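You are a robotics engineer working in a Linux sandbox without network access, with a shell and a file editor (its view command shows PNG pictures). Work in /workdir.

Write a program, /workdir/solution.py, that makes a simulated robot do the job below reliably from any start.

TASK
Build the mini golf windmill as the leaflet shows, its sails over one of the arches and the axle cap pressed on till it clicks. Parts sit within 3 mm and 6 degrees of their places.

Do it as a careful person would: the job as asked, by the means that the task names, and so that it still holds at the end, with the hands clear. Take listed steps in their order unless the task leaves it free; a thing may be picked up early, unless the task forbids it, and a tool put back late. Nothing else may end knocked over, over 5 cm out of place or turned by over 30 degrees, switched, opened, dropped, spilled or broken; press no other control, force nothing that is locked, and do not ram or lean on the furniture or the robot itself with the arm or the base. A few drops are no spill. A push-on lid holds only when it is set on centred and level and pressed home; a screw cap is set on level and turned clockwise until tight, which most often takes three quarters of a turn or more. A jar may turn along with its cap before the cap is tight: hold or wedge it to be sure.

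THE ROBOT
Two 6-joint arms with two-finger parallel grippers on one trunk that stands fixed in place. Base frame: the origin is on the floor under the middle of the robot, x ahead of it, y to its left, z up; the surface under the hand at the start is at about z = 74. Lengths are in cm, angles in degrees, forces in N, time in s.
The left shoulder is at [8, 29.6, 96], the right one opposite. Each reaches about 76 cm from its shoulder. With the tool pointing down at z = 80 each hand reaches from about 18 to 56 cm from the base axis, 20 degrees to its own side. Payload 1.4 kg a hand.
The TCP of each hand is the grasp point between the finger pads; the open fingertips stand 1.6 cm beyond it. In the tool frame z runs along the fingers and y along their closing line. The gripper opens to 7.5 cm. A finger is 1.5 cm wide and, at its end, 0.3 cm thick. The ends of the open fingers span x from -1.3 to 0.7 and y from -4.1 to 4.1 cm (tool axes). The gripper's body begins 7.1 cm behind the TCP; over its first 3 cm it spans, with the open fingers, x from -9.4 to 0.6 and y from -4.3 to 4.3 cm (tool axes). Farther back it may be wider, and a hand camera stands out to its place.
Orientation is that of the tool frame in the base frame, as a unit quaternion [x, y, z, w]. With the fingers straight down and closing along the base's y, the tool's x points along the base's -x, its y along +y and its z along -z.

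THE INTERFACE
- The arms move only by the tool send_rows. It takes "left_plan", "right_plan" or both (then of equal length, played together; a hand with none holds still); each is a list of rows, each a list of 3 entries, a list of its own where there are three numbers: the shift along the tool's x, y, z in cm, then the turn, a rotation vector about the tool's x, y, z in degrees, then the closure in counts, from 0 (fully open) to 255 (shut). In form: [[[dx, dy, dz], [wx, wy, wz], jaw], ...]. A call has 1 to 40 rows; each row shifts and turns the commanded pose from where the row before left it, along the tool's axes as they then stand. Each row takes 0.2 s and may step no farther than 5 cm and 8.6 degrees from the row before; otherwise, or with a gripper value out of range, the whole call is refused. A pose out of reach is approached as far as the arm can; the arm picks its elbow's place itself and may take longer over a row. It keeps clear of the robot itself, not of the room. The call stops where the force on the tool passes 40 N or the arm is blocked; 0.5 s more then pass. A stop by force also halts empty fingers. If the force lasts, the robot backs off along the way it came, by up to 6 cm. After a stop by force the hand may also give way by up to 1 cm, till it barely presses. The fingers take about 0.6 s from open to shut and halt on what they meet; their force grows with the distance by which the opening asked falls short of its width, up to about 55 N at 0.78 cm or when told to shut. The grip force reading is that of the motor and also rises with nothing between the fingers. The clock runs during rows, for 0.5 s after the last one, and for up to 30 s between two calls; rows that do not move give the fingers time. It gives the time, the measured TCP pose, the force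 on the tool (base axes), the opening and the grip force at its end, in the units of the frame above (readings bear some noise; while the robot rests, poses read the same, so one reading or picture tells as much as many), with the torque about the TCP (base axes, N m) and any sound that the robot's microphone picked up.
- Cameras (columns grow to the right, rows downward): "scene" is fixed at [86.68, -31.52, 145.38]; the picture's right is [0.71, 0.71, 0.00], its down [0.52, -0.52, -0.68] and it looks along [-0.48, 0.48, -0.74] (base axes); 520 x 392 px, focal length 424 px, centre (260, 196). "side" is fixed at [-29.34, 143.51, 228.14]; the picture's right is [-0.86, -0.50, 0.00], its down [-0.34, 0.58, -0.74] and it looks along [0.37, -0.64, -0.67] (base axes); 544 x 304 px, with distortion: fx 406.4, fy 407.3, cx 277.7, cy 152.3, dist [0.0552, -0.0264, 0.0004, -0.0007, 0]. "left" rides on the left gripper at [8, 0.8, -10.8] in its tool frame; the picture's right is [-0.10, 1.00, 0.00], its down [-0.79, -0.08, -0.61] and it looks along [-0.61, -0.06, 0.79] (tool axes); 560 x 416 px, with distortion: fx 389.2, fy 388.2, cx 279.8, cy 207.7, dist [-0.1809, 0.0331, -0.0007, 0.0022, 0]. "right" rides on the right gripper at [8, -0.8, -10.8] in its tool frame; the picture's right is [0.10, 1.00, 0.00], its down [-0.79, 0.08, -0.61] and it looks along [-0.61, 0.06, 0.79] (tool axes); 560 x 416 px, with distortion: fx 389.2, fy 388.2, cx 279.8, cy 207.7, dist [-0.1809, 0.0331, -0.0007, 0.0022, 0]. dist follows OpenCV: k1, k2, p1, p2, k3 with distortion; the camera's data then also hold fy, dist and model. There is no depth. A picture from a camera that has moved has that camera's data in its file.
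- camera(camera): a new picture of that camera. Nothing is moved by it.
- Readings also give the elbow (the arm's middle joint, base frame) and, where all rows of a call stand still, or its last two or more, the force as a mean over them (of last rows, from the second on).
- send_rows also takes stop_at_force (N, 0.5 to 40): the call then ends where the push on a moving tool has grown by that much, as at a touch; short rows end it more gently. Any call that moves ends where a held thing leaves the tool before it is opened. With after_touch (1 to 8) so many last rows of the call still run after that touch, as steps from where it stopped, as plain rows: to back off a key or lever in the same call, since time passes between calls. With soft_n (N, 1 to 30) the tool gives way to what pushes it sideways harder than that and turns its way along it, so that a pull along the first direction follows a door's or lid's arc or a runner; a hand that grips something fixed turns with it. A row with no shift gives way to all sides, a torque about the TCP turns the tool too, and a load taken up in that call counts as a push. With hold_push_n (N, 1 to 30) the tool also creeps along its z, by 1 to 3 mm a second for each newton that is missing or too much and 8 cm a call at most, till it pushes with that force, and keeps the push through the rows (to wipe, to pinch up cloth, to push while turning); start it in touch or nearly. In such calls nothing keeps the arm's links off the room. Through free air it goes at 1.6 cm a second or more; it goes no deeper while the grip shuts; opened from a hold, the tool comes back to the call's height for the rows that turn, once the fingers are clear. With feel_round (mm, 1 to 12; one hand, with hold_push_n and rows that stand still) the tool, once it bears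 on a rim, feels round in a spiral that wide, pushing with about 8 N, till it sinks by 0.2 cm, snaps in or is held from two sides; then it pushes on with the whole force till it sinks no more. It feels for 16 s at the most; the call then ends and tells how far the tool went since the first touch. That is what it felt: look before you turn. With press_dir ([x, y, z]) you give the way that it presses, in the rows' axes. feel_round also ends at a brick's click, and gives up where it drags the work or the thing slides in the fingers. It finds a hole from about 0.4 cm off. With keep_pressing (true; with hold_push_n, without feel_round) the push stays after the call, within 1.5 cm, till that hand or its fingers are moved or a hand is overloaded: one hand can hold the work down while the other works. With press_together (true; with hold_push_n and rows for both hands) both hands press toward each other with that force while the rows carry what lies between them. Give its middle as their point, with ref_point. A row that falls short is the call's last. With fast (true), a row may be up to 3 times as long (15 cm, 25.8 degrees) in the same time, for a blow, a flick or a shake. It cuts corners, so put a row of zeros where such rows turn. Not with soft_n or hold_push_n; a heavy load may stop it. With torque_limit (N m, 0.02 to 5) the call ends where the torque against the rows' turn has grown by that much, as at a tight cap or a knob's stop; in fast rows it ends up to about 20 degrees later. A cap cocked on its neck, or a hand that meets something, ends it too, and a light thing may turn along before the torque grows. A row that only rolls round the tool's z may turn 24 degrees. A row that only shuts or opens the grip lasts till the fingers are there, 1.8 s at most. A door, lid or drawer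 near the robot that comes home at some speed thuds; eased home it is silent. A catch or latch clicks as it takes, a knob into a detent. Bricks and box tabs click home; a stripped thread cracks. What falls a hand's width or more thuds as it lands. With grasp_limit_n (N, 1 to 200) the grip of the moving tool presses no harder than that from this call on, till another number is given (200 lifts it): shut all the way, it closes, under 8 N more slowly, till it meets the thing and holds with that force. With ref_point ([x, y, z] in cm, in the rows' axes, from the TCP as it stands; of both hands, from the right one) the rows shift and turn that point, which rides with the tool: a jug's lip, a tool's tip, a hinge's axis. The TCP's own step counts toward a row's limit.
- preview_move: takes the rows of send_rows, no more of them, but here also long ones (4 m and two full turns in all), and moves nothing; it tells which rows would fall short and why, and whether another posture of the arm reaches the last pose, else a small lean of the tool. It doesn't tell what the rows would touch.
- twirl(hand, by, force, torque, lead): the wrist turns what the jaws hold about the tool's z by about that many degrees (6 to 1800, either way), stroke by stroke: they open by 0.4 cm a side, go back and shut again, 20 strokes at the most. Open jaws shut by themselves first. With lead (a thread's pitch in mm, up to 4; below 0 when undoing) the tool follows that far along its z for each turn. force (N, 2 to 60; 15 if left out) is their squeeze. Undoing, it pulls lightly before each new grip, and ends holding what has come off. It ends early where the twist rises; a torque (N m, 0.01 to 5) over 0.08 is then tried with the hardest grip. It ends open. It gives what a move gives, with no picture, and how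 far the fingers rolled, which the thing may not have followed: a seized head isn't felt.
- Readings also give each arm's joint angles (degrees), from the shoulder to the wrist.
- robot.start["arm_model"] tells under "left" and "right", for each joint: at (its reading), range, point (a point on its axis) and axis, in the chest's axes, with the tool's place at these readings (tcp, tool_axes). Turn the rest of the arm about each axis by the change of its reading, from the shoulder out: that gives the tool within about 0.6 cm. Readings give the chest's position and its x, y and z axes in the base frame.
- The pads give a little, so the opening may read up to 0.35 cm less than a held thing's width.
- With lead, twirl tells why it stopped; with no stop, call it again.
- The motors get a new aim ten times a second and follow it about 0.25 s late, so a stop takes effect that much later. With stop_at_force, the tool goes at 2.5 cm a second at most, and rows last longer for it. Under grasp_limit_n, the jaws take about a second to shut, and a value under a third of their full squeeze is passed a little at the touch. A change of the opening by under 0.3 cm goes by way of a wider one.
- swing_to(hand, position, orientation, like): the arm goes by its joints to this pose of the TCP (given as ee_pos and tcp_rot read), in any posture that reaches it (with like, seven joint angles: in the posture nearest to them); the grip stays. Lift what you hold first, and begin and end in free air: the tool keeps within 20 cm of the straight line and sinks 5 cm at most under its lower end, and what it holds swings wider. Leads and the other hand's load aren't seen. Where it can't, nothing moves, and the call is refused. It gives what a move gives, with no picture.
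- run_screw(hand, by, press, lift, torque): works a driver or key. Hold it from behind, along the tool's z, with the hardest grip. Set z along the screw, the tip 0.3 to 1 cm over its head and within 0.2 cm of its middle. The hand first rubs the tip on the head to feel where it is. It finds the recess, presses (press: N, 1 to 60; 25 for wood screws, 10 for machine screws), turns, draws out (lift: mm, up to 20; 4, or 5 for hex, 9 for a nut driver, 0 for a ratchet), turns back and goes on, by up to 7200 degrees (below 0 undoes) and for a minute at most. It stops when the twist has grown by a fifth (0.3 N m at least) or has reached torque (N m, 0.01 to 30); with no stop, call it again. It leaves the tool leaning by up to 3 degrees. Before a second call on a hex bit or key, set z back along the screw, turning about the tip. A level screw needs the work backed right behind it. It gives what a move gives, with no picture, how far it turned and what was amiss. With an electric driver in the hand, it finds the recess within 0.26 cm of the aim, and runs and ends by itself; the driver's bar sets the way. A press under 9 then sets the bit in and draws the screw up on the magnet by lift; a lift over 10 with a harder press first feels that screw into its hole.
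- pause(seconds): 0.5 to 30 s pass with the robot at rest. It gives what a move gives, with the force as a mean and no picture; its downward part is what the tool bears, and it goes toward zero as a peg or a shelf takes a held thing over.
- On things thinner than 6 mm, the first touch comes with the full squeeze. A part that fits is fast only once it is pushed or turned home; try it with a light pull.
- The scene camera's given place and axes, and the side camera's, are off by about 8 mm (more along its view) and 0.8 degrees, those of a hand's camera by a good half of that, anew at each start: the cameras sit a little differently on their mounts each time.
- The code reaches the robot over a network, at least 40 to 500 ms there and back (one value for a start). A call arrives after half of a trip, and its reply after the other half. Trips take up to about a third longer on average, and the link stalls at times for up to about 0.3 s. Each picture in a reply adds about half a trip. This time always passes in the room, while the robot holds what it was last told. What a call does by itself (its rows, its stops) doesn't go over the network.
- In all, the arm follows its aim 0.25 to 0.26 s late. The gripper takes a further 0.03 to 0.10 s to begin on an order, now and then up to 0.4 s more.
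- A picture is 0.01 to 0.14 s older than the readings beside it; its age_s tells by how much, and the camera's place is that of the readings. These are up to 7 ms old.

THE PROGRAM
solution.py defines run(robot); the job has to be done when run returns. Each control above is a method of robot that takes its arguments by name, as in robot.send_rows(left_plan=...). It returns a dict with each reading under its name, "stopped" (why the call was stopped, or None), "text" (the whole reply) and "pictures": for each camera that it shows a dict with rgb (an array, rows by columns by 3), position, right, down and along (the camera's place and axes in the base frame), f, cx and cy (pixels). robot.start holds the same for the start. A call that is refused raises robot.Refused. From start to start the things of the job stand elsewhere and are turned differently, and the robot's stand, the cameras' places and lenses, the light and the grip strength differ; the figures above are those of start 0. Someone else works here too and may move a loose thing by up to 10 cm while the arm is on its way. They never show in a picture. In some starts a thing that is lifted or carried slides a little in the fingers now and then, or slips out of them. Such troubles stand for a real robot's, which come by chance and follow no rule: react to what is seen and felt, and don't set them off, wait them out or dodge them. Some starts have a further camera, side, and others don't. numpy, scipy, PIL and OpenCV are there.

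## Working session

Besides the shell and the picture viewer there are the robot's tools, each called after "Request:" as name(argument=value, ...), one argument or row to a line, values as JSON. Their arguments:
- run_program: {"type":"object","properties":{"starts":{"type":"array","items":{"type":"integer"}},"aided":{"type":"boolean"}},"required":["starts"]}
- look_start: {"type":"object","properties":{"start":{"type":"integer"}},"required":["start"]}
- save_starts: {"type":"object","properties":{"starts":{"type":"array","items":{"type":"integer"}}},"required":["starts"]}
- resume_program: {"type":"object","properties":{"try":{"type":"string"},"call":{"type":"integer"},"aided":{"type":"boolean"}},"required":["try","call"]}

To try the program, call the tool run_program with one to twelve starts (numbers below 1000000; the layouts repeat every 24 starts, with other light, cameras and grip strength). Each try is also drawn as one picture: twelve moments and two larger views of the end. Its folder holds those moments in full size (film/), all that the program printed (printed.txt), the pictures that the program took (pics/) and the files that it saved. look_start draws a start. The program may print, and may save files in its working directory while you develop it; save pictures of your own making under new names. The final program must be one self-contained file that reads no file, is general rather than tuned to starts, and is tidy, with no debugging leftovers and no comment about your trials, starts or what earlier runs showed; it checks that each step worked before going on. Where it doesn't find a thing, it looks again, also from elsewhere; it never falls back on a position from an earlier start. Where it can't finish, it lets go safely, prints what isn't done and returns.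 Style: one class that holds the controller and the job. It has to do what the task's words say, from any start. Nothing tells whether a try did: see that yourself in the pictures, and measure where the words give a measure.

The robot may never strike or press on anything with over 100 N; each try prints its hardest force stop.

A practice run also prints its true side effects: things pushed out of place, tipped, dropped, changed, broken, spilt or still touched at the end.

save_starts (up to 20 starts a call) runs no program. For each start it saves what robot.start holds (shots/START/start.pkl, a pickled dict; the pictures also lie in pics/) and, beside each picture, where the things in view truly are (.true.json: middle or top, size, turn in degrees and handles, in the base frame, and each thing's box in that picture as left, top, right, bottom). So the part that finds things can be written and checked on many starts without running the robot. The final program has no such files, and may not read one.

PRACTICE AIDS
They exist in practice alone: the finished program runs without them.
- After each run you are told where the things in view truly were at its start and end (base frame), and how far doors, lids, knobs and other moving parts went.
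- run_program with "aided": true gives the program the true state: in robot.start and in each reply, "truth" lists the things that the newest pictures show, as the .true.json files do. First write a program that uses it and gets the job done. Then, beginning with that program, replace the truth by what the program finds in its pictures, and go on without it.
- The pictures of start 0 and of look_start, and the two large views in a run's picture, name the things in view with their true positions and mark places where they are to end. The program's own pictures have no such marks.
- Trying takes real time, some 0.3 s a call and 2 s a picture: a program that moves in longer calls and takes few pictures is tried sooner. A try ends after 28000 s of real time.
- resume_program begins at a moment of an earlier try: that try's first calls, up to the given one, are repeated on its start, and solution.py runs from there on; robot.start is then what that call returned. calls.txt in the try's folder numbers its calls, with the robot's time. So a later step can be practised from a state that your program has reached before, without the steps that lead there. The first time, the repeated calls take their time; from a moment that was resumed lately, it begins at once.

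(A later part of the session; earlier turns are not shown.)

Request:
run_program(
  starts=[103,96,109,112],
)

```text
start 103: the program ran to its end; ended at 932 s after 929 calls; force stops 0; side effects: none; picture: runs/031_start103/film.png
truly, at the start (base frame, cm): plain mill wall middle [57.0, 17.0, 80.0], turned 0.0 degrees; arched mill wall middle [38.5, 14.0, 78.7], turned -90.0 degrees; plain mill wall middle [57.0, 11.0, 80.0], turned 0.0 degrees; arched mill wall middle [44.5, 14.0, 78.7], turned -90.0 degrees; mill deck middle [58.0, -25.5, 76.0], turned -90.0 degrees; tower tube middle [37.0, -10.7, 79.1], turned 2.0 degrees; mill head middle [39.2, -4.5, 78.9], turned -90.0 degrees; cork spacer middle [43.8, -11.5, 75.4], turned -161.0 degrees; sail cross middle [42.5, -25.0, 75.5], turned -90.0 degrees; yellow axle cap middle [31.6, -29.7, 74.6], turned -83.0 degrees; green long-sleeved shirt middle [48.1, 35.1, 76.6], its own corners (two of the hem, then the upper outer ends) [[43.5, 34.5, 74.3], [43.0, 38.9, 74.1], [50.6, 41.2, 75.6], [56.0, 31.5, 74.4]], the middle of its top edge [51.4, 44.9, 74.2], 17% lying open; windmill work board middle [49.0, -6.0, 75.5], turned -90.0 degrees; windmill base middle [55.5, -6.0, 75.5], turned -90.0 degrees; red t-shirt middle [45.2, -48.0, 76.2], its own corners (two of the hem, then the upper outer ends) [[40.1, -50.4, 74.3], [45.6, -47.4, 74.2], [48.4, -54.2, 74.1], [40.8, -36.5, 74.1]], the middle of its top edge [49.7, -44.5, 74.2], 22% lying open
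truly, at the end (base frame, cm): plain mill wall middle [55.6, -2.2, 80.2], turned 0.0 degrees; arched mill wall middle [52.3, -6.0, 80.1], turned -90.0 degrees; plain mill wall middle [55.6, -9.8, 80.2], turned 0.0 degrees; arched mill wall middle [58.7, -6.0, 80.1], turned -90.0 degrees; mill deck middle [55.6, -6.0, 85.3], turned -90.0 degrees; tower tube middle [55.7, -6.0, 89.0], turned -62.0 degrees; mill head middle [53.4, -6.0, 95.3], turned -90.0 degrees; cork spacer middle [52.4, -6.0, 95.4], turned -90.0 degrees; sail cross middle [50.6, -6.0, 95.4], turned -90.0 degrees; yellow axle cap middle [48.9, -6.0, 95.5], turned -90.0 degrees; green long-sleeved shirt middle [48.1, 35.1, 76.6], its own corners (two of the hem, then the upper outer ends) [[43.5, 34.5, 74.3], [43.0, 38.9, 74.1], [50.6, 41.2, 75.6], [56.0, 31.5, 74.4]], the middle of its top edge [51.4, 44.9, 74.2], 17% lying open; red t-shirt middle [45.2, -48.0, 76.2], its own corners (two of the hem, then the upper outer ends) [[40.1, -50.4, 74.3], [45.6, -47.4, 74.2], [48.4, -54.2, 74.1], [40.8, -36.5, 74.1]], the middle of its top edge [49.7, -44.5, 74.2], 22% lying open; windmill base middle [55.5, -6.0, 75.5], turned -90.0 degrees; folded t-shirt middle [71.1, -45.0, 77.1], turned -89.0 degrees
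SOUND heard: snap
The windmill is built.
t 932.3 cpu 55

start 96: the program ran to its end; ended at 1098 s after 967 calls; force stops 0; side effects: none; picture: runs/031_start96/film.png
truly, at the start (base frame, cm): plain mill wall middle [57.0, 32.0, 80.0], turned 0.0 degrees; arched mill wall middle [38.5, 29.0, 78.7], turned -90.0 degrees; plain mill wall middle [57.0, 26.0, 80.0], turned 0.0 degrees; arched mill wall middle [44.5, 29.0, 78.7], turned -90.0 degrees; mill deck middle [58.0, -10.5, 76.0], turned -90.0 degrees; tower tube middle [32.1, 30.2, 78.8], turned -145.0 degrees; mill head middle [39.2, 10.5, 78.9], turned -90.0 degrees; cork spacer middle [29.3, 22.8, 74.8], turned 83.0 degrees; sail cross middle [41.7, -12.0, 75.5], turned -84.0 degrees; yellow axle cap middle [36.2, 0.1, 75.2], turned -117.0 degrees; red t-shirt middle [45.2, -33.0, 76.2], its own corners (two of the hem, then the upper outer ends) [[40.1, -35.3, 74.3], [45.6, -32.4, 74.2], [48.4, -39.2, 74.1], [40.8, -21.5, 74.1]], the middle of its top edge [49.7, -29.5, 74.2], 22% lying open; windmill work board middle [49.0, 9.0, 75.5], turned -90.0 degrees; windmill base middle [55.5, 9.0, 75.5], turned -90.0 degrees; green long-sleeved shirt middle [48.1, 50.1, 76.6], its own corners (two of the hem, then the upper outer ends) [[43.5, 49.5, 74.3], [43.0, 53.9, 74.1], [50.6, 56.2, 75.6], [56.0, 46.5, 74.4]], the middle of its top edge [51.4, 59.9, 74.2], 17% lying open
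truly, at the end (base frame, cm): plain mill wall middle [55.6, 12.8, 80.2], turned 0.0 degrees; arched mill wall middle [52.4, 8.9, 80.1], turned -90.0 degrees; plain mill wall middle [55.6, 5.2, 80.2], turned 0.0 degrees; arched mill wall middle [58.8, 8.9, 80.1], turned -90.0 degrees; mill deck middle [55.7, 8.9, 85.3], turned -90.0 degrees; tower tube middle [55.7, 8.9, 89.0], turned 168.0 degrees; mill head middle [53.4, 8.9, 95.3], turned -90.0 degrees; cork spacer middle [52.4, 8.9, 95.4], turned 90.0 degrees; sail cross middle [50.7, 8.9, 95.4], turned 90.0 degrees; yellow axle cap middle [49.0, 8.9, 95.5], turned 90.0 degrees; red t-shirt middle [45.2, -33.0, 76.2], its own corners (two of the hem, then the upper outer ends) [[40.1, -35.3, 74.3], [45.6, -32.4, 74.2], [48.4, -39.2, 74.1], [40.8, -21.5, 74.1]], the middle of its top edge [49.7, -29.5, 74.2], 22% lying open; green long-sleeved shirt middle [48.1, 50.1, 76.6], its own corners (two of the hem, then the upper outer ends) [[43.5, 49.5, 74.3], [43.0, 53.9, 74.1], [50.6, 56.2, 75.6], [56.0, 46.5, 74.4]], the middle of its top edge [51.4, 59.9, 74.2], 17% lying open; windmill work board middle [49.0, 9.0, 75.5], turned -90.0 degrees; windmill base middle [55.5, 9.0, 75.5], turned -90.0 degrees; folded t-shirt middle [71.1, -30.0, 77.1], turned -89.0 degrees; folded t-shirt middle [71.0, -30.8, 75.0], turned -91.0 degrees
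FOUND first arched wall [9.7  0.03 2.43] [ 0.01 -0.    1.  ] False
RETRY spacer 4.6 [4.32 0.4  2.24]
RETRY spacer 4.6 [4.61 0.68 2.59]
RETRY sails 3.0 [2.95 0.09 2.79]
SOUND heard: snap
The windmill is built.
t 1097.9 cpu 58

start 109: the program ran to its end; ended at 947 s after 984 calls; force stops 0; side effects: none; picture: runs/031_start109/film.png
truly, at the start (base frame, cm): plain mill wall middle [57.0, 17.0, 80.0], turned 0.0 degrees; arched mill wall middle [38.5, 14.0, 78.7], turned -90.0 degrees; plain mill wall middle [57.0, 11.0, 80.0], turned 0.0 degrees; arched mill wall middle [44.5, 14.0, 78.7], turned -90.0 degrees; mill deck middle [58.0, -25.5, 76.0], turned -90.0 degrees; tower tube middle [40.9, -13.7, 79.1], turned -7.0 degrees; mill head middle [39.2, -4.5, 78.9], turned -90.0 degrees; cork spacer middle [32.4, 7.3, 74.8], turned 6.0 degrees; sail cross middle [42.5, -25.0, 75.5], turned -90.0 degrees; yellow axle cap middle [49.8, 6.6, 75.2], turned 12.0 degrees; green long-sleeved shirt middle [48.1, 35.1, 76.6], its own corners (two of the hem, then the upper outer ends) [[43.5, 34.5, 74.3], [43.0, 38.9, 74.1], [50.6, 41.2, 75.6], [56.0, 31.5, 74.4]], the middle of its top edge [51.4, 44.9, 74.2], 17% lying open; windmill work board middle [49.0, -6.0, 75.5], turned -90.0 degrees; windmill base middle [55.5, -6.0, 75.5], turned -90.0 degrees; red t-shirt middle [45.2, -48.0, 76.2], its own corners (two of the hem, then the upper outer ends) [[40.1, -50.4, 74.3], [45.6, -47.4, 74.2], [48.4, -54.2, 74.1], [40.8, -36.5, 74.1]], the middle of its top edge [49.7, -44.5, 74.2], 22% lying open
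truly, at the end (base frame, cm): plain mill wall middle [55.6, -2.2, 80.2], turned 0.0 degrees; arched mill wall middle [52.3, -5.9, 80.1], turned -90.0 degrees; plain mill wall middle [55.6, -9.8, 80.2], turned 0.0 degrees; arched mill wall middle [58.7, -5.9, 80.1], turned -90.0 degrees; mill deck middle [55.7, -5.9, 85.3], turned -90.0 degrees; tower tube middle [55.7, -5.9, 89.0], turned -59.0 degrees; mill head middle [53.4, -5.9, 95.3], turned -92.0 degrees; cork spacer middle [52.4, -5.8, 95.4], turned -92.0 degrees; sail cross middle [50.7, -5.8, 95.4], turned -91.0 degrees; yellow axle cap middle [49.0, -5.7, 95.5], turned -92.0 degrees; green long-sleeved shirt middle [48.1, 35.1, 76.6], its own corners (two of the hem, then the upper outer ends) [[43.5, 34.5, 74.3], [43.0, 38.9, 74.1], [50.6, 41.2, 75.6], [56.0, 31.5, 74.4]], the middle of its top edge [51.4, 44.9, 74.2], 17% lying open; red t-shirt middle [45.2, -48.0, 76.2], its own corners (two of the hem, then the upper outer ends) [[40.1, -50.4, 74.3], [45.6, -47.4, 74.2], [48.4, -54.2, 74.1], [40.8, -36.5, 74.1]], the middle of its top edge [49.7, -44.5, 74.2], 22% lying open; windmill base middle [55.5, -6.0, 75.5], turned -90.0 degrees; folded t-shirt middle [71.1, -45.0, 77.1], turned -89.0 degrees
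RETRY spacer 4.6 [4.48 0.13 2.48]
RETRY cap 1.0 [1.02 0.45 0.37]
RETRY cap 1.0 [0.9  0.33 1.76]
SOUND heard: snap
The windmill is built.
t 947.4 cpu 57

start 112: the program ran to its end; ended at 1274 s after 893 calls; force stops 0; side effects: none; picture: runs/031_start112/film.png
truly, at the start (base frame, cm): plain mill wall middle [57.0, 32.0, 80.0], turned 0.0 degrees; arched mill wall middle [38.5, 29.0, 78.7], turned -90.0 degrees; plain mill wall middle [57.0, 26.0, 80.0], turned 0.0 degrees; arched mill wall middle [44.5, 29.0, 78.7], turned -90.0 degrees; mill deck middle [58.0, -10.5, 76.0], turned -90.0 degrees; tower tube middle [37.9, 19.5, 79.1], turned -177.0 degrees; mill head middle [39.2, 10.5, 78.9], turned -90.0 degrees; cork spacer middle [40.6, 1.8, 75.4], turned 136.0 degrees; sail cross middle [37.6, -11.0, 75.5], turned -175.0 degrees; yellow axle cap middle [31.1, 1.7, 74.6], turned 167.0 degrees; red t-shirt middle [45.2, -33.0, 76.2], its own corners (two of the hem, then the upper outer ends) [[40.1, -35.4, 74.3], [45.6, -32.4, 74.2], [48.4, -39.2, 74.1], [40.8, -21.5, 74.1]], the middle of its top edge [49.7, -29.5, 74.2], 22% lying open; green long-sleeved shirt middle [48.1, 50.1, 76.6], its own corners (two of the hem, then the upper outer ends) [[43.5, 49.5, 74.3], [43.0, 53.9, 74.1], [50.6, 56.2, 75.6], [56.0, 46.5, 74.4]], the middle of its top edge [51.4, 59.9, 74.2], 17% lying open
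truly, at the end (base frame, cm): plain mill wall middle [55.6, 12.8, 80.2], turned 0.0 degrees; arched mill wall middle [52.4, 9.0, 80.1], turned -90.0 degrees; plain mill wall middle [55.6, 5.2, 80.2], turned 0.0 degrees; arched mill wall middle [58.8, 9.0, 80.1], turned -90.0 degrees; mill deck middle [55.7, 9.0, 85.3], turned -90.0 degrees; tower tube middle [55.7, 8.9, 89.0], turned 109.0 degrees; mill head middle [53.4, 8.9, 95.3], turned -90.0 degrees; cork spacer middle [52.4, 8.9, 95.4], turned 90.0 degrees; sail cross middle [50.7, 8.9, 95.4], turned -90.0 degrees; yellow axle cap middle [49.0, 8.9, 95.5], turned -90.0 degrees; red t-shirt middle [45.2, -33.0, 76.2], its own corners (two of the hem, then the upper outer ends) [[40.1, -35.4, 74.3], [45.6, -32.4, 74.2], [48.4, -39.2, 74.1], [40.8, -21.5, 74.1]], the middle of its top edge [49.7, -29.5, 74.2], 22% lying open; green long-sleeved shirt middle [48.1, 50.1, 76.6], its own corners (two of the hem, then the upper outer ends) [[43.5, 49.5, 74.3], [43.0, 53.9, 74.1], [50.6, 56.2, 75.6], [56.0, 46.5, 74.4]], the middle of its top edge [51.4, 59.9, 74.2], 17% lying open; windmill work board middle [49.0, 9.0, 75.5], turned -90.0 degrees; windmill base middle [55.5, 9.1, 75.5], turned -90.0 degrees; folded t-shirt middle [71.1, -30.0, 77.1], turned -89.0 degrees; folded t-shirt middle [71.0, -30.9, 75.0], turned -91.0 degrees
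RETRY first arched wall 3.75 [3.57 0.4  1.72]
FOUND first arched wall [9.62 0.12 2.45] [-0.01 -0.    1.  ] False
SOUND heard: snap
The windmill is built.
t 1273.9 cpu 56
```

```bash
cd /workdir && ls && wc src/*
```

```text
_all.py
armdata.pkl
build.py
cal.pkl
dbg.py
dev.py
e1.py
e2.py
e3.py
e4.py
ed.py
fing.pkl
kin.py
lg.sh
lib0.py
looks.py
m1.py
m2.py
m3.py
m4.py
m5.py
m6.py
m7.py
mont.py
old
pics
plot.py
runs
seg.sh
shots
show.py
slides.py
solution.py
src
src_old
start0
t1.py
t10.py
t11.py
t12.py
t13.py
t14.py
t15.py
t16.py
t17.py
t18.py
t19.py
t2.py
t20.py
t21.py
t22.py
t23.py
t24.py
t25.py
t26.py
t27.py
t28.py
t29.py
t3.py
t30.py
t31.py
t32.py
t33.py
t4.py
t5.py
t6.py
t7.py
t8.py
t9.py
v
   129    541   3938 src/a_geom.py
    30    171   1265 src/b_colour.py
   111    759   5402 src/c_solid.py
    74    515   4386 src/d_kit.py
   250   1703  12498 src/e_arm.py
   231   1630  12294 src/f_see.py
   125   1071   7573 src/g_parts.py
   482   3033  26474 src/h_class.py
   580   3472  31731 src/i_job.py
  2012  12895 105561 total
```

```bash
cd /workdir && cat src/i_job.py
```

```text
    def look_around(self, spot):
        """Views of a spot from three sides, taken by the nearest empty hand."""
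        arm = min(self.arms.values(), key=lambda arm: (bool(arm.held), norm(apply(arm.base, arm.links[0]) - spot)))
        if not self.other(arm).held:
            self.withdraw(self.other(arm))
        views = []
        for direction in self.rng.normal([[-0.3, -0.7, 1], [-1, 0, 1], [-0.3, 0.7, 1]], 0.12):
            with contextlib.suppress(Trouble):
                views += self.look_at(arm, spot, direction)
        return views or self.look(*self.fixed)

    def search(self, part):
        """Looks for a part: where it was and on its way to its seat first, then everywhere."""
        last, part.lost = part.T, True
        hints = [T for T in (last, part.origin) if T is not None]
        if part.origin is not None:
            seats, way = self.seats(part)
            for seat in seats[:max(1, len(seats) // len(part.twins))]:
                hints += list(shifted(seat, np.outer(np.arange(0, part.gates[0] + 0.5), -way)))
        if last is not None:
            self.detect(part, self.look_around(last[:3, 3] * [1, 1, 0.6]), hints, last[:2, 3], (16, 16))
        if part.lost:
            self.detect(part, self.scan(lean=0.3), hints)
        if part.lost:
            raise Trouble(f"the {part.name} can't be found")
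        part.steady = last is not None and norm(gap(part.T, last)[:3]) < 0.5
        self.log("FOUND", part.name, part.T[:3, 3], part.T[2, :3], part.steady, lvl=0)  #dbg

    def inspect(self):
        """Checks that all that has been built is still in its place, and looks for what isn't."""
        built = [body for body in self.bodies.values() if body.done]
        views = self.look_around(np.mean([body.T[:3, 3] for body in built], 0))
        for body in built if views else []:
            before, trial = body.T, self.try_pose(body, views, body.T, spread(0.3, 2))
            self.log("inspect", body.name, "%.2f/%d" % (trial.share, trial.expected), dg(gap(trial.T, before)))  #dbg
            if trial.expected > 60 and trial.share > 0.7:
                body.T, body.lost = trial.T, False
            elif trial.expected > 60:
                with contextlib.suppress(Trouble):
                    self.search(body)
            body.share, body.done = 1.0, body is self.base or (not body.lost and self.is_in_place(body))
            for rider in self.riders(body) if body.done else []:
                rider.T = body.T @ inv(before) @ rider.T

    # ------------------------------------------------------------ picking up

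    def reach_costs(self, arm, tools, widths, hulls, back):
        """The cost of standing at each of the tool poses, and of coming there from `back`."""
        q, before = joints_for(arm, tools), joints_for(arm, shifted(tools, back))
        cost = strain(arm, q) + 0.5 * strain(arm, before)
        for width in np.unique(widths):
            some = np.isfinite(cost) & (widths == width)
            if some.any():
                room, bulk = np.minimum(clearance(arm, q[some], width, hulls),
                                        clearance(arm, before[some], width, hulls))
                heap = clearance(arm, q[some], width, self.clutter())[1]
                cost[some] += np.where(room < 0, np.inf, np.exp(-bulk.clip(0) / 0.6) + 0.3 * (1 - heap).clip(0))
        return cost

    def seat_of(self, part):
        """Where the part is to end. What goes onto the plain walls follows their top edges."""
        seat = self.bodies[part.on].T @ part.seat
        if part.kind in ("arched wall", "deck"):
            base, first, second = (apply(body.T, WALL_HEIGHT * Z) for body in [self.base] + self.parts[:2])
            return shifted(seat, (first + second) / 2 - base)
        return seat

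    def seats(self, part):
        """The equal poses that the part may make for, and the way in which it goes there."""
        seat = self.seat_of(part)
        offset = shifted(part.slant, -part.detour * X) if self.holder(part) else pose()
        return seat @ offset @ part.ends, -seat[:3, 2]

    def seat_costs(self, arm, part, grasps, widths, credit=0.2):
        """The cost of fitting the part: by the way it is let go, by end pose and by grasp. `credit`
        is the share of the detour that counts toward the arm's reach."""
        seat, hulls, costs = self.seat_of(part), self.obstacles(part), []
        for short, slant, detour, cost in part.releases:
            tools = (seat @ pose(short * Z) @ slant @ part.ends)[:, None] @ grasps
            back = seat[:3, :3] @ [-credit * detour, 0, part.gates[0] + 2 - short]
            costs.append(cost + self.reach_costs(arm, tools, widths + 1.2, hulls, back))
        return np.array(costs)

    def onward_costs(self, part):
        """For each arm, the cost of fitting the part once it is held in each grasp of each twin:
        by that arm itself, or by handing it over."""
        direct = {name: self.seat_costs(arm, part, part.grasps, part.widths).min((0, 1)) + part.costs
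                  for name, arm in self.arms.items()}
        costs, grasps = {}, part.twins[:, None] @ part.grasps
        for name, arm in self.arms.items():
            costs[name], taker = np.tile(direct[name], (len(grasps), 1)), direct[self.other(arm).name]
            good = np.argsort(taker)[:max(1, (taker < taker.min() + 1.5).sum())]
            for i in good[::len(good) // 8 + 1]:
                room = hands_apart(grasps, part.widths, part.grasps[i], part.widths[i])
                costs[name] = np.minimum(costs[name], HAND_OVER + taker[i] + part.costs + crowding(room))
        return costs

    def way_up(self, part):
        """The way out of the part's place: straight up, unless its seat or the robot's stand is near."""
        if self.is_engaged(part):
            return -self.seats(part)[1]
        room = distance(part.T[:3, 3] * [1, 1, 0] + 7 * Z, hulls_of(self.stand))
        return unit(Z + X * np.clip(1 - room / 4.5, 0, 0.8))

    def plan_grasp(self, part):
        """The arm and the grasp that suit both the part's place and its seat best."""
        options, grasps, onward = [], part.twins[:, None] @ part.grasps, self.onward_costs(part)
        for arm in self.arms.values():
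            pick = self.reach_costs(arm, shifted(part.T, 0.15 * Z) @ grasps, part.widths + 2, self.obstacles(part),
                                    4.5 * self.way_up(part))
            eyes = apply(part.T @ grasps, [arm.mount[:3, 3]]).reshape(-1, 3)
            cost = pick + onward[arm.name] + 0.4 * screened(eyes, part.T[:3, 3], hulls_of(self.stand)).reshape(pick.shape)
            twin, i = np.unravel_index(cost.argmin(), cost.shape)
            options.append((cost.min(), arm, grasps[twin, i], part.widths[i]))
            self.log("plan", part.name, arm.name, "%.2f = %.2f + %.2f" % (cost.min(), pick[twin, i], onward[arm.name][twin, i]), "best %.2f %.2f" % (pick.min(), onward[arm.name].min()), apply(part.grasps[i], PAD), part.grasps[i][:3, 2])  #dbg
        cost, *choice = min(options, key=lambda option: option[0])
        if not np.isfinite(cost):
            raise Trouble(f"no hand can take the {part.name} to its place")
        return choice

    def confirm(self, arm, part):
        """Measures anew the part that the hand is about to take."""
        for cameras in ([arm.name], [*self.arms, *self.fixed]):
            part.cov = part.cov + spread([0.2, 0.2, 0.05], [0.5, 0.5, 2])
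            self.look(*cameras, seek=[part])
            self.log("confirm", part.name, "%.2f/%d" % (part.share, part.expected), part.T[:3, 3], self.tru(part))  #dbg
            if part.steady or (part.share > 0.65 and part.expected > 12):
                return
        raise Trouble(f"the {part.name} isn't seen where it was")

    def close_on(self, arm, part, grasp, width):
        """Shuts the fingers on the part. Gives its pose in the tool's frame."""
        grip = inv(arm.tool) @ part.T
        self.grip(arm, 0, grasp_limit_n=SQUEEZE[part.kind])
        self.log("gripped", arm.width, self.reply[arm.name + "_finger_force"], dg(gap(grip, inv(grasp))))  #dbg
        if max(0.3, width - 0.45) < arm.width < width + 0.3:
            return nudge(inv(grasp), gap(grip, inv(grasp)) * [1, 0, 1, 0, 1, 0])
        self.grip(arm, width + 2)
        raise Trouble(f"the fingers missed the {part.name}")

    def pick_up(self, part):
        """Takes hold of the part, and lifts it unless it is already on its way into its seat."""
        arm, grasp, width = self.plan_grasp(part)
        tool, lift = part.T @ grasp, self.way_up(part)
        up = unit(across(lift, tool[:3, 1]))
        above = 1.5 + (apply(part.T, part.shape.points) @ up).max() - (apply(tool, FINGER_TIP) @ up).min()
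        self.withdraw(self.other(arm))
        self.open(arm, width + 2)
        self.travel(arm, joints_for(arm, shifted(tool, above * up)))
        for height, step in ((0.7, 0.5), (0, 0.25)):
            self.confirm(arm, part)
            if not self.creep(arm, shifted(part.T @ grasp, height * up), PAD, -up, step):
                self.relax(arm)
                if norm(gap(part.T @ grasp, arm.tool)[:3]) > 0.5:
                    raise Trouble(f"the fingers met something on their way to the {part.name}")
        arm.grip = self.close_on(arm, part, grasp, width)
        arm.held, arm.way_out, part.steady, part.detour = part, lift, False, 0
        if not self.is_engaged(part):
            part.origin = part.T
            self.glide(arm, shifted(arm.tool, 4.5 * lift), speed=2.5)
        return arm

    def plan_meeting(self, giver, part):
        """A posture in which to offer the held part, and the grasp with which the other hand takes it."""
        taker, grasps = self.other(giver), (part.twins[:, None] @ part.grasps).reshape(-1, 4, 4)
        widths = np.tile(part.widths, len(part.twins))
        cost = self.onward_costs(part)[taker.name].ravel()
        cost += crowding(hands_apart(grasps, widths, inv(giver.grip), giver.width))
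        some = np.argsort(cost + self.rng.random(len(cost)))[:150]
        turns = Rotation.random(3000, random_state=self.rng).as_matrix()
        offers = solve(giver, pose(self.rng.normal([38, 0, 2], [4, 7, 4], (3000, 3)), turns))
        offers = offers[strain(giver, offers) < 0.4]
        offers = offers[clearance(giver, offers, OPENING, self.obstacles(), self.load(giver))[0] > 3]
        tools = (tool_at(giver, offers) @ giver.grip)[:, None] @ grasps[some]
        q = joints_for(taker, np.array([tools, tools @ pose(-5 * Z)]))
        total = cost[some] + strain(taker, q).sum(0) + strain(giver, offers)[:, None]
        for i, k in zip(*np.unravel_index(np.argsort(total, axis=None)[:300], total.shape)):
            hulls = self.obstacles() + arm_hulls(giver, offers[i], giver.width)
            if np.isfinite(total[i, k]) and clearance(taker, q[:, i, k], widths[some[k]] + 2, hulls)[1].min() > 1:
                self.log("MEET", part.name, total[i, k], offers[i] / DEGREE, q[0, i, k] / DEGREE, apply(grasps[some[k]], PAD), lvl=0)  #dbg
                return offers[i], grasps[some[k]], widths[some[k]]
        raise Trouble(f"the {part.name} lies badly in the fingers")

    def hand_over(self, giver, part):
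        """Passes the part to the other hand, which first looks from the side at how it is held."""
        taker = self.other(giver)
        offer, grasp, width = self.plan_meeting(giver, part)
        self.withdraw(taker)
        self.travel(giver, offer)
        self.open(taker)
        self.travel(taker, self.viewpoint(taker, apply(part.T, part.shape.points.mean(0)),
                                          lambda back: -2 * abs(back @ giver.tool[:3, 1]) - back[:, 2]))
        self.measure(giver, part, with_seat=False)
        self.open(taker, width + 2)
        self.travel(taker, joints_for(taker, part.T @ grasp @ pose(-5 * Z)))
        for short, step in ((2.8, 0.5), (0.7, 0.4), (0, 0.25)):
            part.cov = spread([0.08, 0.2, 0.08], 0.5, giver.tool)
            self.look(*self.arms, seek=[part])
            self.log("meeting", part.name, "%.2f/%d" % (part.share, part.expected), self.tru(part))  #dbg
            tool = part.T @ grasp @ pose(-short * Z)
            if not self.creep(taker, tool, PAD, tool[:3, 2], step):
                raise Trouble(f"the fingers met something on their way to the {part.name}")
        taker.grip = self.close_on(taker, part, grasp, width)
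        giver.held, giver.way_out, taker.held = None, -giver.tool[:3, 2], part
        self.let_go(giver)
        return taker

    # ------------------------------------------------------------ fitting

    def goal_of(self, part):
        """Of the equal poses in which the part may end, the nearest to its present one."""
        seats, way = self.seats(part)
        goal = seats[norm(gap(seats, part.T)[:, 3:], axis=1).argmin()]
        return goal @ pose(R=rot(Z * part.round * rotvec(inv(goal) @ part.T))), way

    def misfit(self, part):
        """How far the part's leading end is before its seat and beside its way, and its tilt."""
        goal, way = self.goal_of(part)
        d = gap(part.T @ pose(part.tip), goal @ pose(part.tip))
        return np.array([-d[:3] @ way, norm(across(d[:3], way)), norm(d[3:]) / DEGREE])

    def is_engaged(self, part):
        return (self.misfit(part) < [part.gates[0] + 0.3, 1, 20]).all()

    def is_in_place(self, part):
        """Whether a fitted part hasn't come loose again. Those on the axle may slide along it."""
        return (self.misfit(part) < [1.5 if part.on == "head" else 0.5, 0.5, 7]).all()

    def is_seated(self, part):
        return (self.misfit(part) < [0.25, 0.3, 5]).all()

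    def carry(self, arm, part):
        """Settles how the held part will be let go, and brings it before its seat. Gives the arm
        that then holds it."""
        for hand_overs in range(4):
            cost, engaged = self.seat_costs(arm, part, inv(arm.grip)[None], arm.width, 0.7), self.is_engaged(part)
            release, end, _ = np.unravel_index(cost.argmin(), cost.shape)
            part.short, part.slant, detour, _ = part.releases[release]
            self.log("end", part.name, cost.min((1, 2)))  #dbg
            if engaged:
                return arm
            if cost.min() < HAND_OVER + 3 + hand_overs:
                part.detour = detour
                seats, way = self.seats(part)
                self.withdraw(self.other(arm))
                self.travel(arm, joints_for(arm, shifted(seats[end] @ inv(arm.grip), -way * (part.gates[0] + 2))))
                return arm
            arm = self.hand_over(arm, part)
        raise Trouble(f"the {part.name} lies badly in the fingers")

    def watch(self, arm, part, stray):
        """Sets the other hand's camera where it sees from the side how the part goes in, or from
        somewhat elsewhere if it is to `stray`."""
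        (goal, way), other = self.goal_of(part), self.other(arm)
        tool = shifted(goal, -way * part.short) @ inv(arm.grip)
< truncated lines 256-278 >
...return
            arm.grip = grip
        raise Trouble(f"the {part.name} or its seat isn't seen where it should be")

    def advance(self, arm, part, depth, aside=0.0, **pace):
        """Brings the held part to this distance from its seat, and measures it there. False if its
        way was barred; the arm then stops pressing and lets the part come straight again."""
        goal, way = self.goal_of(part)
        tool, tip, free = shifted(goal, aside) @ inv(arm.grip), apply(arm.grip, part.tip), True
        if self.misfit(part)[0] < depth - 0.3:
            self.creep(arm, shifted(tool, -way * depth), tip, -way)
            arm.way_out = -way
        elif not (free := self.creep(arm, shifted(tool, -way * depth), tip, way, **pace)):
            self.log("BARRED", part.name, self.misfit(part))  #dbg
            straight = joints_for(arm, shifted(tool, -way * self.misfit(part)[0]))
            self.relax(arm, motors_for(arm, straight)[0] if np.isfinite(strain(arm, straight)) else arm.motors)
        self.measure(arm, part)
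        return free

    def line_up(self, arm, part, gate, aside):
        """Sets the held part straight and centred just before the opening. False if that fails."""
        if not self.advance(arm, part, gate + 0.7, aside):
            return False
        if self.misfit(part)[2] > 2:
            goal, way = self.goal_of(part)
            self.glide(arm, shifted(goal, -way * (gate + 0.9)) @ inv(arm.grip), speed=1)
            self.measure(arm, part)
        for allowed in (0.08, 0.11, 0.2):
            if not self.advance(arm, part, gate + 0.25, aside, step=0.15, within=0.05):
                break
            if self.misfit(part)[1] < allowed + norm(aside):
                return True
        return False

    def thread(self, arm, part, gate):
        """Leads the held part into the opening that lies this far from its seat."""
        way = self.seats(part)[1]
        for attempt in range(5):
            aside = np.clip(0.07 * (attempt - 1), 0, 0.15) * unit(across(self.rng.normal(size=3), way))
            if self.line_up(arm, part, gate, aside):
                self.advance(arm, part, gate - 0.6, aside, step=0.45, steer=0.4)
                if self.misfit(part)[0] < gate - 0.3:
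                    return
            self.log("RETRY", part.name, gate, self.misfit(part), lvl=0)  #dbg
            self.advance(arm, part, max(gate + 1.5, self.misfit(part)[0] + 0.8))
            if attempt % 2 == 0:
                self.watch(arm, part, stray=True)
        raise Trouble(f"the {part.name} doesn't find its way in")

    def skew(self):
        """The turn about the tower that would bring the axle straight over the arch."""
        return rotvec(inv(self.bodies["head"].T) @ self.base.T)[2]

    def straighten(self, arm, part):
        """Turns the head straight by the held part on its axle."""
        head = self.bodies[part.on]
        for allowed in (1.3, 1.8):
            if abs(self.skew()) > allowed * DEGREE:
                self.log("STRAIGHTEN", part.name, self.skew() / DEGREE)  #dbg
                move = head.T @ pose(R=rot(Z * self.skew())) @ inv(head.T)
                for body in [head] + self.riders(head):
                    body.T = move @ body.T
                self.creep(arm, move @ arm.tool, apply(arm.grip, part.tip), self.seats(part)[1], within=0.06)
                self.measure(arm, part)

    def relax(self, arm, motors=None):
        """Lets the command fall back to where the arm is, or to these angles, so that it no longer presses."""
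        self.send(arm, np.linspace(arm.command, arm.motors if motors is None else motors, 4)[1:])

    @staticmethod
    def push(arm, force):
        """By how much each command has to lead so that the fingertips press with this force."""
        return jacobian(arm, PAD)[:3].T @ force / 100 / STIFFNESS

    def press(self, arm, way):
        """Presses for a moment."""
        self.send(arm, arm.command + np.outer([0.5, 1, 1, 1, 0.5, 0], self.push(arm, way * SEATING_FORCE)))

    def touch(self, arms, tools, width, way, body):
        """Brings one of the hands, along the way, to the best of these tool poses on the body."""
        options = []
        for arm in arms:
            other = self.other(arm)
            hulls = self.obstacles(body) + (arm_hulls(other, other.q, other.width) if other.held else [])
            cost = self.reach_costs(arm, body.T @ np.array([t[0] for t in tools]), width, hulls, -2 * way)
            cost += [t[2] for t in tools]
            options.append((cost.min(), arm, tools[cost.argmin()][0]))
        cost, arm, tool = min(options, key=lambda option: option[0])
        self.log("touch", body.name, arm.name, cost, tool[:3, 2])  #dbg
        if not np.isfinite(cost):
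            raise Trouble(f"no hand can bear on the {body.name}")
        if not self.other(arm).held:
            self.withdraw(self.other(arm))
        self.open(arm, width)
        self.travel(arm, joints_for(arm, shifted(body.T @ tool, -2 * way)))
        self.look(*self.arms)
        self.creep(arm, body.T @ tool, PAD, way, step=0.25)
        return arm

    def squeeze(self, arm, helper, way):
        """Presses both hands toward each other, ever harder till a sound is heard, and eases off."""
        line = unit(apply(helper.tool, PAD) - apply(arm.tool, PAD))
        start = arm.tool[:3, 3]
        for force in range(3, 61, 3):
            self.send(arm, arm.command + np.outer([1.5, 3], self.push(arm, line)),
                      helper, helper.command + np.outer([1.5, 3], self.push(helper, -line)))
            self.log("squeeze", force, arm.force, helper.force, arm.tool[:3, 3], helper.tool[:3, 3])  #dbg
            if self.clicked or -arm.force @ way > 28 or norm(arm.tool[:3, 3] - start) > 0.6 + 0.02 * force:
                break
        for _ in range(2):
            self.send(arm, np.linspace(arm.command, arm.motors, 4)[1:],
                      helper, np.linspace(helper.command, helper.motors, 4)[1:])
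            self.log("squeeze", 0, arm.force, helper.force, arm.tool[:3, 3], helper.tool[:3, 3])  #dbg

    def click_on(self, arm, cap):
        """Presses the cap home while the other hand's shut fingers back the head, and lets it go."""
        head, helper = self.bodies[cap.on], self.other(arm)
        if not self.clicked:
            self.straighten(arm, cap)
            way = self.seats(cap)[1]
            self.touch([helper], backstops(helper.side), 0, -way, head)
            self.creep(arm, shifted(self.goal_of(cap)[0], -0.2 * way) @ inv(arm.grip), PAD, way, steer=0.3)
            self.squeeze(arm, helper, way)
            self.back_off(helper)
            if not self.clicked:
                raise Trouble("the cap didn't click")
            self.watch(arm, cap, stray=False)
        self.straighten(arm, cap)
        self.let_go(arm)
        cap.T = self.goal_of(cap)[0]

    def let_go(self, arm):
        arm.held = None
        self.grip(arm, arm.width + 1.2)
        self.back_off(arm)

    def back_off(self, arm):
        """Draws the hand back the way it came, until it has room."""
        if not arm.in_step:
            self.get_in_step(arm)
        way, arm.way_out = arm.way_out, None
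        if way is not None:
            tools = shifted(arm.tool, np.outer(np.arange(12), way))
            q = joints_for(arm, tools)
            count = 1 + np.isfinite(strain(arm, q[1:])).cumprod().sum()
            if count > 1:
                other = self.other(arm)
                hulls = self.obstacles() + arm_hulls(other, other.q, other.width)
                room = clearance(arm, q[:count], arm.width, hulls, self.load(arm))[0]
                if room[0] < 1.5:
                    self.glide(arm, tools[room.clip(None, 1.5).argmax()])

    def sits_well(self, part, doubt):
        """Measures a part that was let go, from other sides too if it doesn't seem to be in its place."""
        part.cov = spread([0.1, 0.1, doubt], [1, 1, 2], part.T)
        self.look(*self.arms, seek=[part])
        self.log("sits", part.name, "%.2f/%d" % (part.share, part.expected), self.misfit(part), self.tru(part))  #dbg
        if part.share < 0.6 or not self.is_seated(part):
            self.search(part)
        return self.is_seated(part)

    def push_home(self, arm, part):
        """Lowers the threaded part into its seat, presses it down and lets it go."""
        self.advance(arm, part, part.short, steer=0.3)
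        if self.misfit(part)[0] > part.gates[-1] - 0.3:
            raise Trouble(f"the {part.name} hasn't gone in")
        goal, way = self.goal_of(part)
        if not part.short:
            self.press(arm, way)
        self.let_go(arm)
        if part.short:
            part.T = shifted(goal, -way * part.short / 2)

    def slide_on(self, arm, part):
        """Hangs the threaded part on the axle and pushes it along loose, so that it can't jam."""
        depth = part.gates[0] - 1.2
        if self.misfit(part)[0] > depth:
            self.advance(arm, part, depth, 0.05 * Z, steer=0.3)
        if self.misfit(part)[0] > depth + 0.3:
            raise Trouble(f"the {part.name} hasn't gone onto the axle")
        self.straighten(arm, part)
        (goal, way), tips = self.goal_of(part), apply(arm.tool, FINGER_TIP * (X + Z))
        back = goal[:3, 3] - way * part.shape.points[:, 2].max()
        tool = shifted(arm.tool, back - tips[(tips @ way).argmax()])
        arm.held = None
        self.grip(arm, arm.width + 1.2)
        self.creep(arm, shifted(tool, -way * (self.misfit(part)[0] + 0.6)), PAD, -way, within=0.1)
        self.grip(arm, 1.5)
        self.creep(arm, shifted(tool, 0.1 * way), PAD, way, steer=0.4)
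        part.T = goal
        self.back_off(arm)

    def insert(self, arm, part):
        """Fits the held part and lets it go. True if it then sits in its place."""
        arm = self.carry(arm, part)
        self.watch(arm, part, stray=self.setbacks > 0)
        misfit = self.misfit(part)
        for gate in part.gates:
            if (misfit > [gate - 0.3, 0.3, 3]).any() and not self.clicked:
                self.thread(arm, part, gate)
            if part.detour:
                self.advance(arm, part, part.gates[-1] + 1.2)
                part.detour = 0
        finish = self.click_on if part.kind == "cap" else self.slide_on if part.on == "head" else self.push_home
        finish(arm, part)
        return self.sits_well(part, 0.2 + part.short / 2)

    def is_finished(self, part):
        return self.is_seated(part) and (part.kind != "cap" or (self.clicked and abs(self.skew()) < 2.2 * DEGREE))

    def install(self, part):
        """One step of the leaflet, from whatever state an earlier attempt has left."""
        for arm in self.arms.values():
            if arm.held and (arm.held is not part or self.setbacks == 4):
                self.put_back(arm)
        if not self.holder(part) and (part.lost or self.setbacks):
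            self.search(part)
        if self.holder(part) or not self.is_finished(part):
            if not self.insert(self.holder(part) or self.pick_up(part), part) and part.kind == "arched wall":
                self.tamp(part)
            if not self.is_finished(part):
                raise Trouble(f"the {part.name} doesn't sit as it should")
        if part.on != "head":  # of its equal poses, the one from which the next part's seat is counted
            part.T = part.T @ inv(self.goal_of(part)[0]) @ self.seats(part)[0][0]
        part.done = True
        self.log("RESULT", part.name, self.misfit(part), self.tru(part))  #dbg
        self.save(part.name + " done")  #dbg

    def next_part(self):
        """The first part that is missing, unless later ones are in its way."""
        missing = next((part for part in self.parts if not part.done), None)
        later = self.parts[self.parts.index(missing):] if missing else []
        return None if any(part.done and part.kind != missing.kind for part in later) else missing

    def proceed(self):
        """Takes stock of the hands and, in doubt, of the mill, and fits the next part."""
        self.read(self.robot.pause(seconds=1.5))
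        for arm in self.arms.values():
            if arm.width < 0.25:
                arm.held = None
        if self.setbacks in (2, 5) or any(body.done and body.share < 0.6 and body.expected > 40
                                          for body in self.bodies.values()):
            self.inspect()
        if self.next_part():
            self.install(self.next_part())
        if not self.next_part():
            self.inspect()

    def tamp(self, part):
        """Pushes an arched wall home with the fingertips, if it has got stuck in its slots."""
        if (self.misfit(part) > [part.gates[-1], 0.8, 10]).any():
            return
        goal, way = self.goal_of(part)
        tools = pinches(WALL_HEIGHT * Z, Y, 4, np.arange(0, 41, 10), floor=WALL_HEIGHT)
        arm = self.touch(self.arms.values(), tools, 4, way, part)
        self.log("TAMP", self.misfit(part), lvl=0)  #dbg
        self.creep(arm, goal @ inv(part.T) @ arm.tool, PAD, way, step=0.3, steer=0.3)
        self.press(arm, way)
        part.T = goal
        self.back_off(arm)
        self.sits_well(part, 0.5)

    def put_back(self, arm):
        """Leaves the held part where it is if its seat bears it, and else where it came from."""
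        part = arm.held
        if self.misfit(part)[0] > part.gates[0] - 0.5 or not self.is_engaged(part):
            tools = shifted(part.origin @ inv(arm.grip), np.outer([4.5, 0], Z))
            self.withdraw(self.other(arm))
            self.travel(arm, joints_for(arm, tools[0]))
            self.look(arm.name)
            self.creep(arm, tools[1], PAD, -Z)
        self.relax(arm)
        self.let_go(arm)

    def persist(self, attempts, step, *arguments):
        """Carries out a step, and again if something goes wrong. False if it never worked."""
        for self.setbacks in range(attempts):
            try:
                step(*arguments)
                return True
            except (Trouble, ValueError, self.robot.Refused) as trouble:
                print(f"Setback: {trouble}")
                self.log("TROUBLE", trouble)  #dbg
                self.save("trouble %d" % _L.n)  #dbg
        return False

    def build(self):
        """Goes through the leaflet as far as it can, and leaves the hands empty and clear."""
        if self.persist(3, self.survey):
            for _ in range(2 * len(self.parts)):
                if not (self.next_part() and self.persist(8, self.proceed)):
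                    break
        for arm in self.arms.values():
            if arm.held:
                self.persist(3, self.put_back, arm)
        for arm in self.arms.values():
            self.persist(3, self.withdraw, arm)
        missing = [part.name for part in self.parts if not part.done]
        print(f"Not done: {', '.join(missing)}." if missing else "The windmill is built.")


def run(robot):
    WindmillBuilder(robot).build()
```

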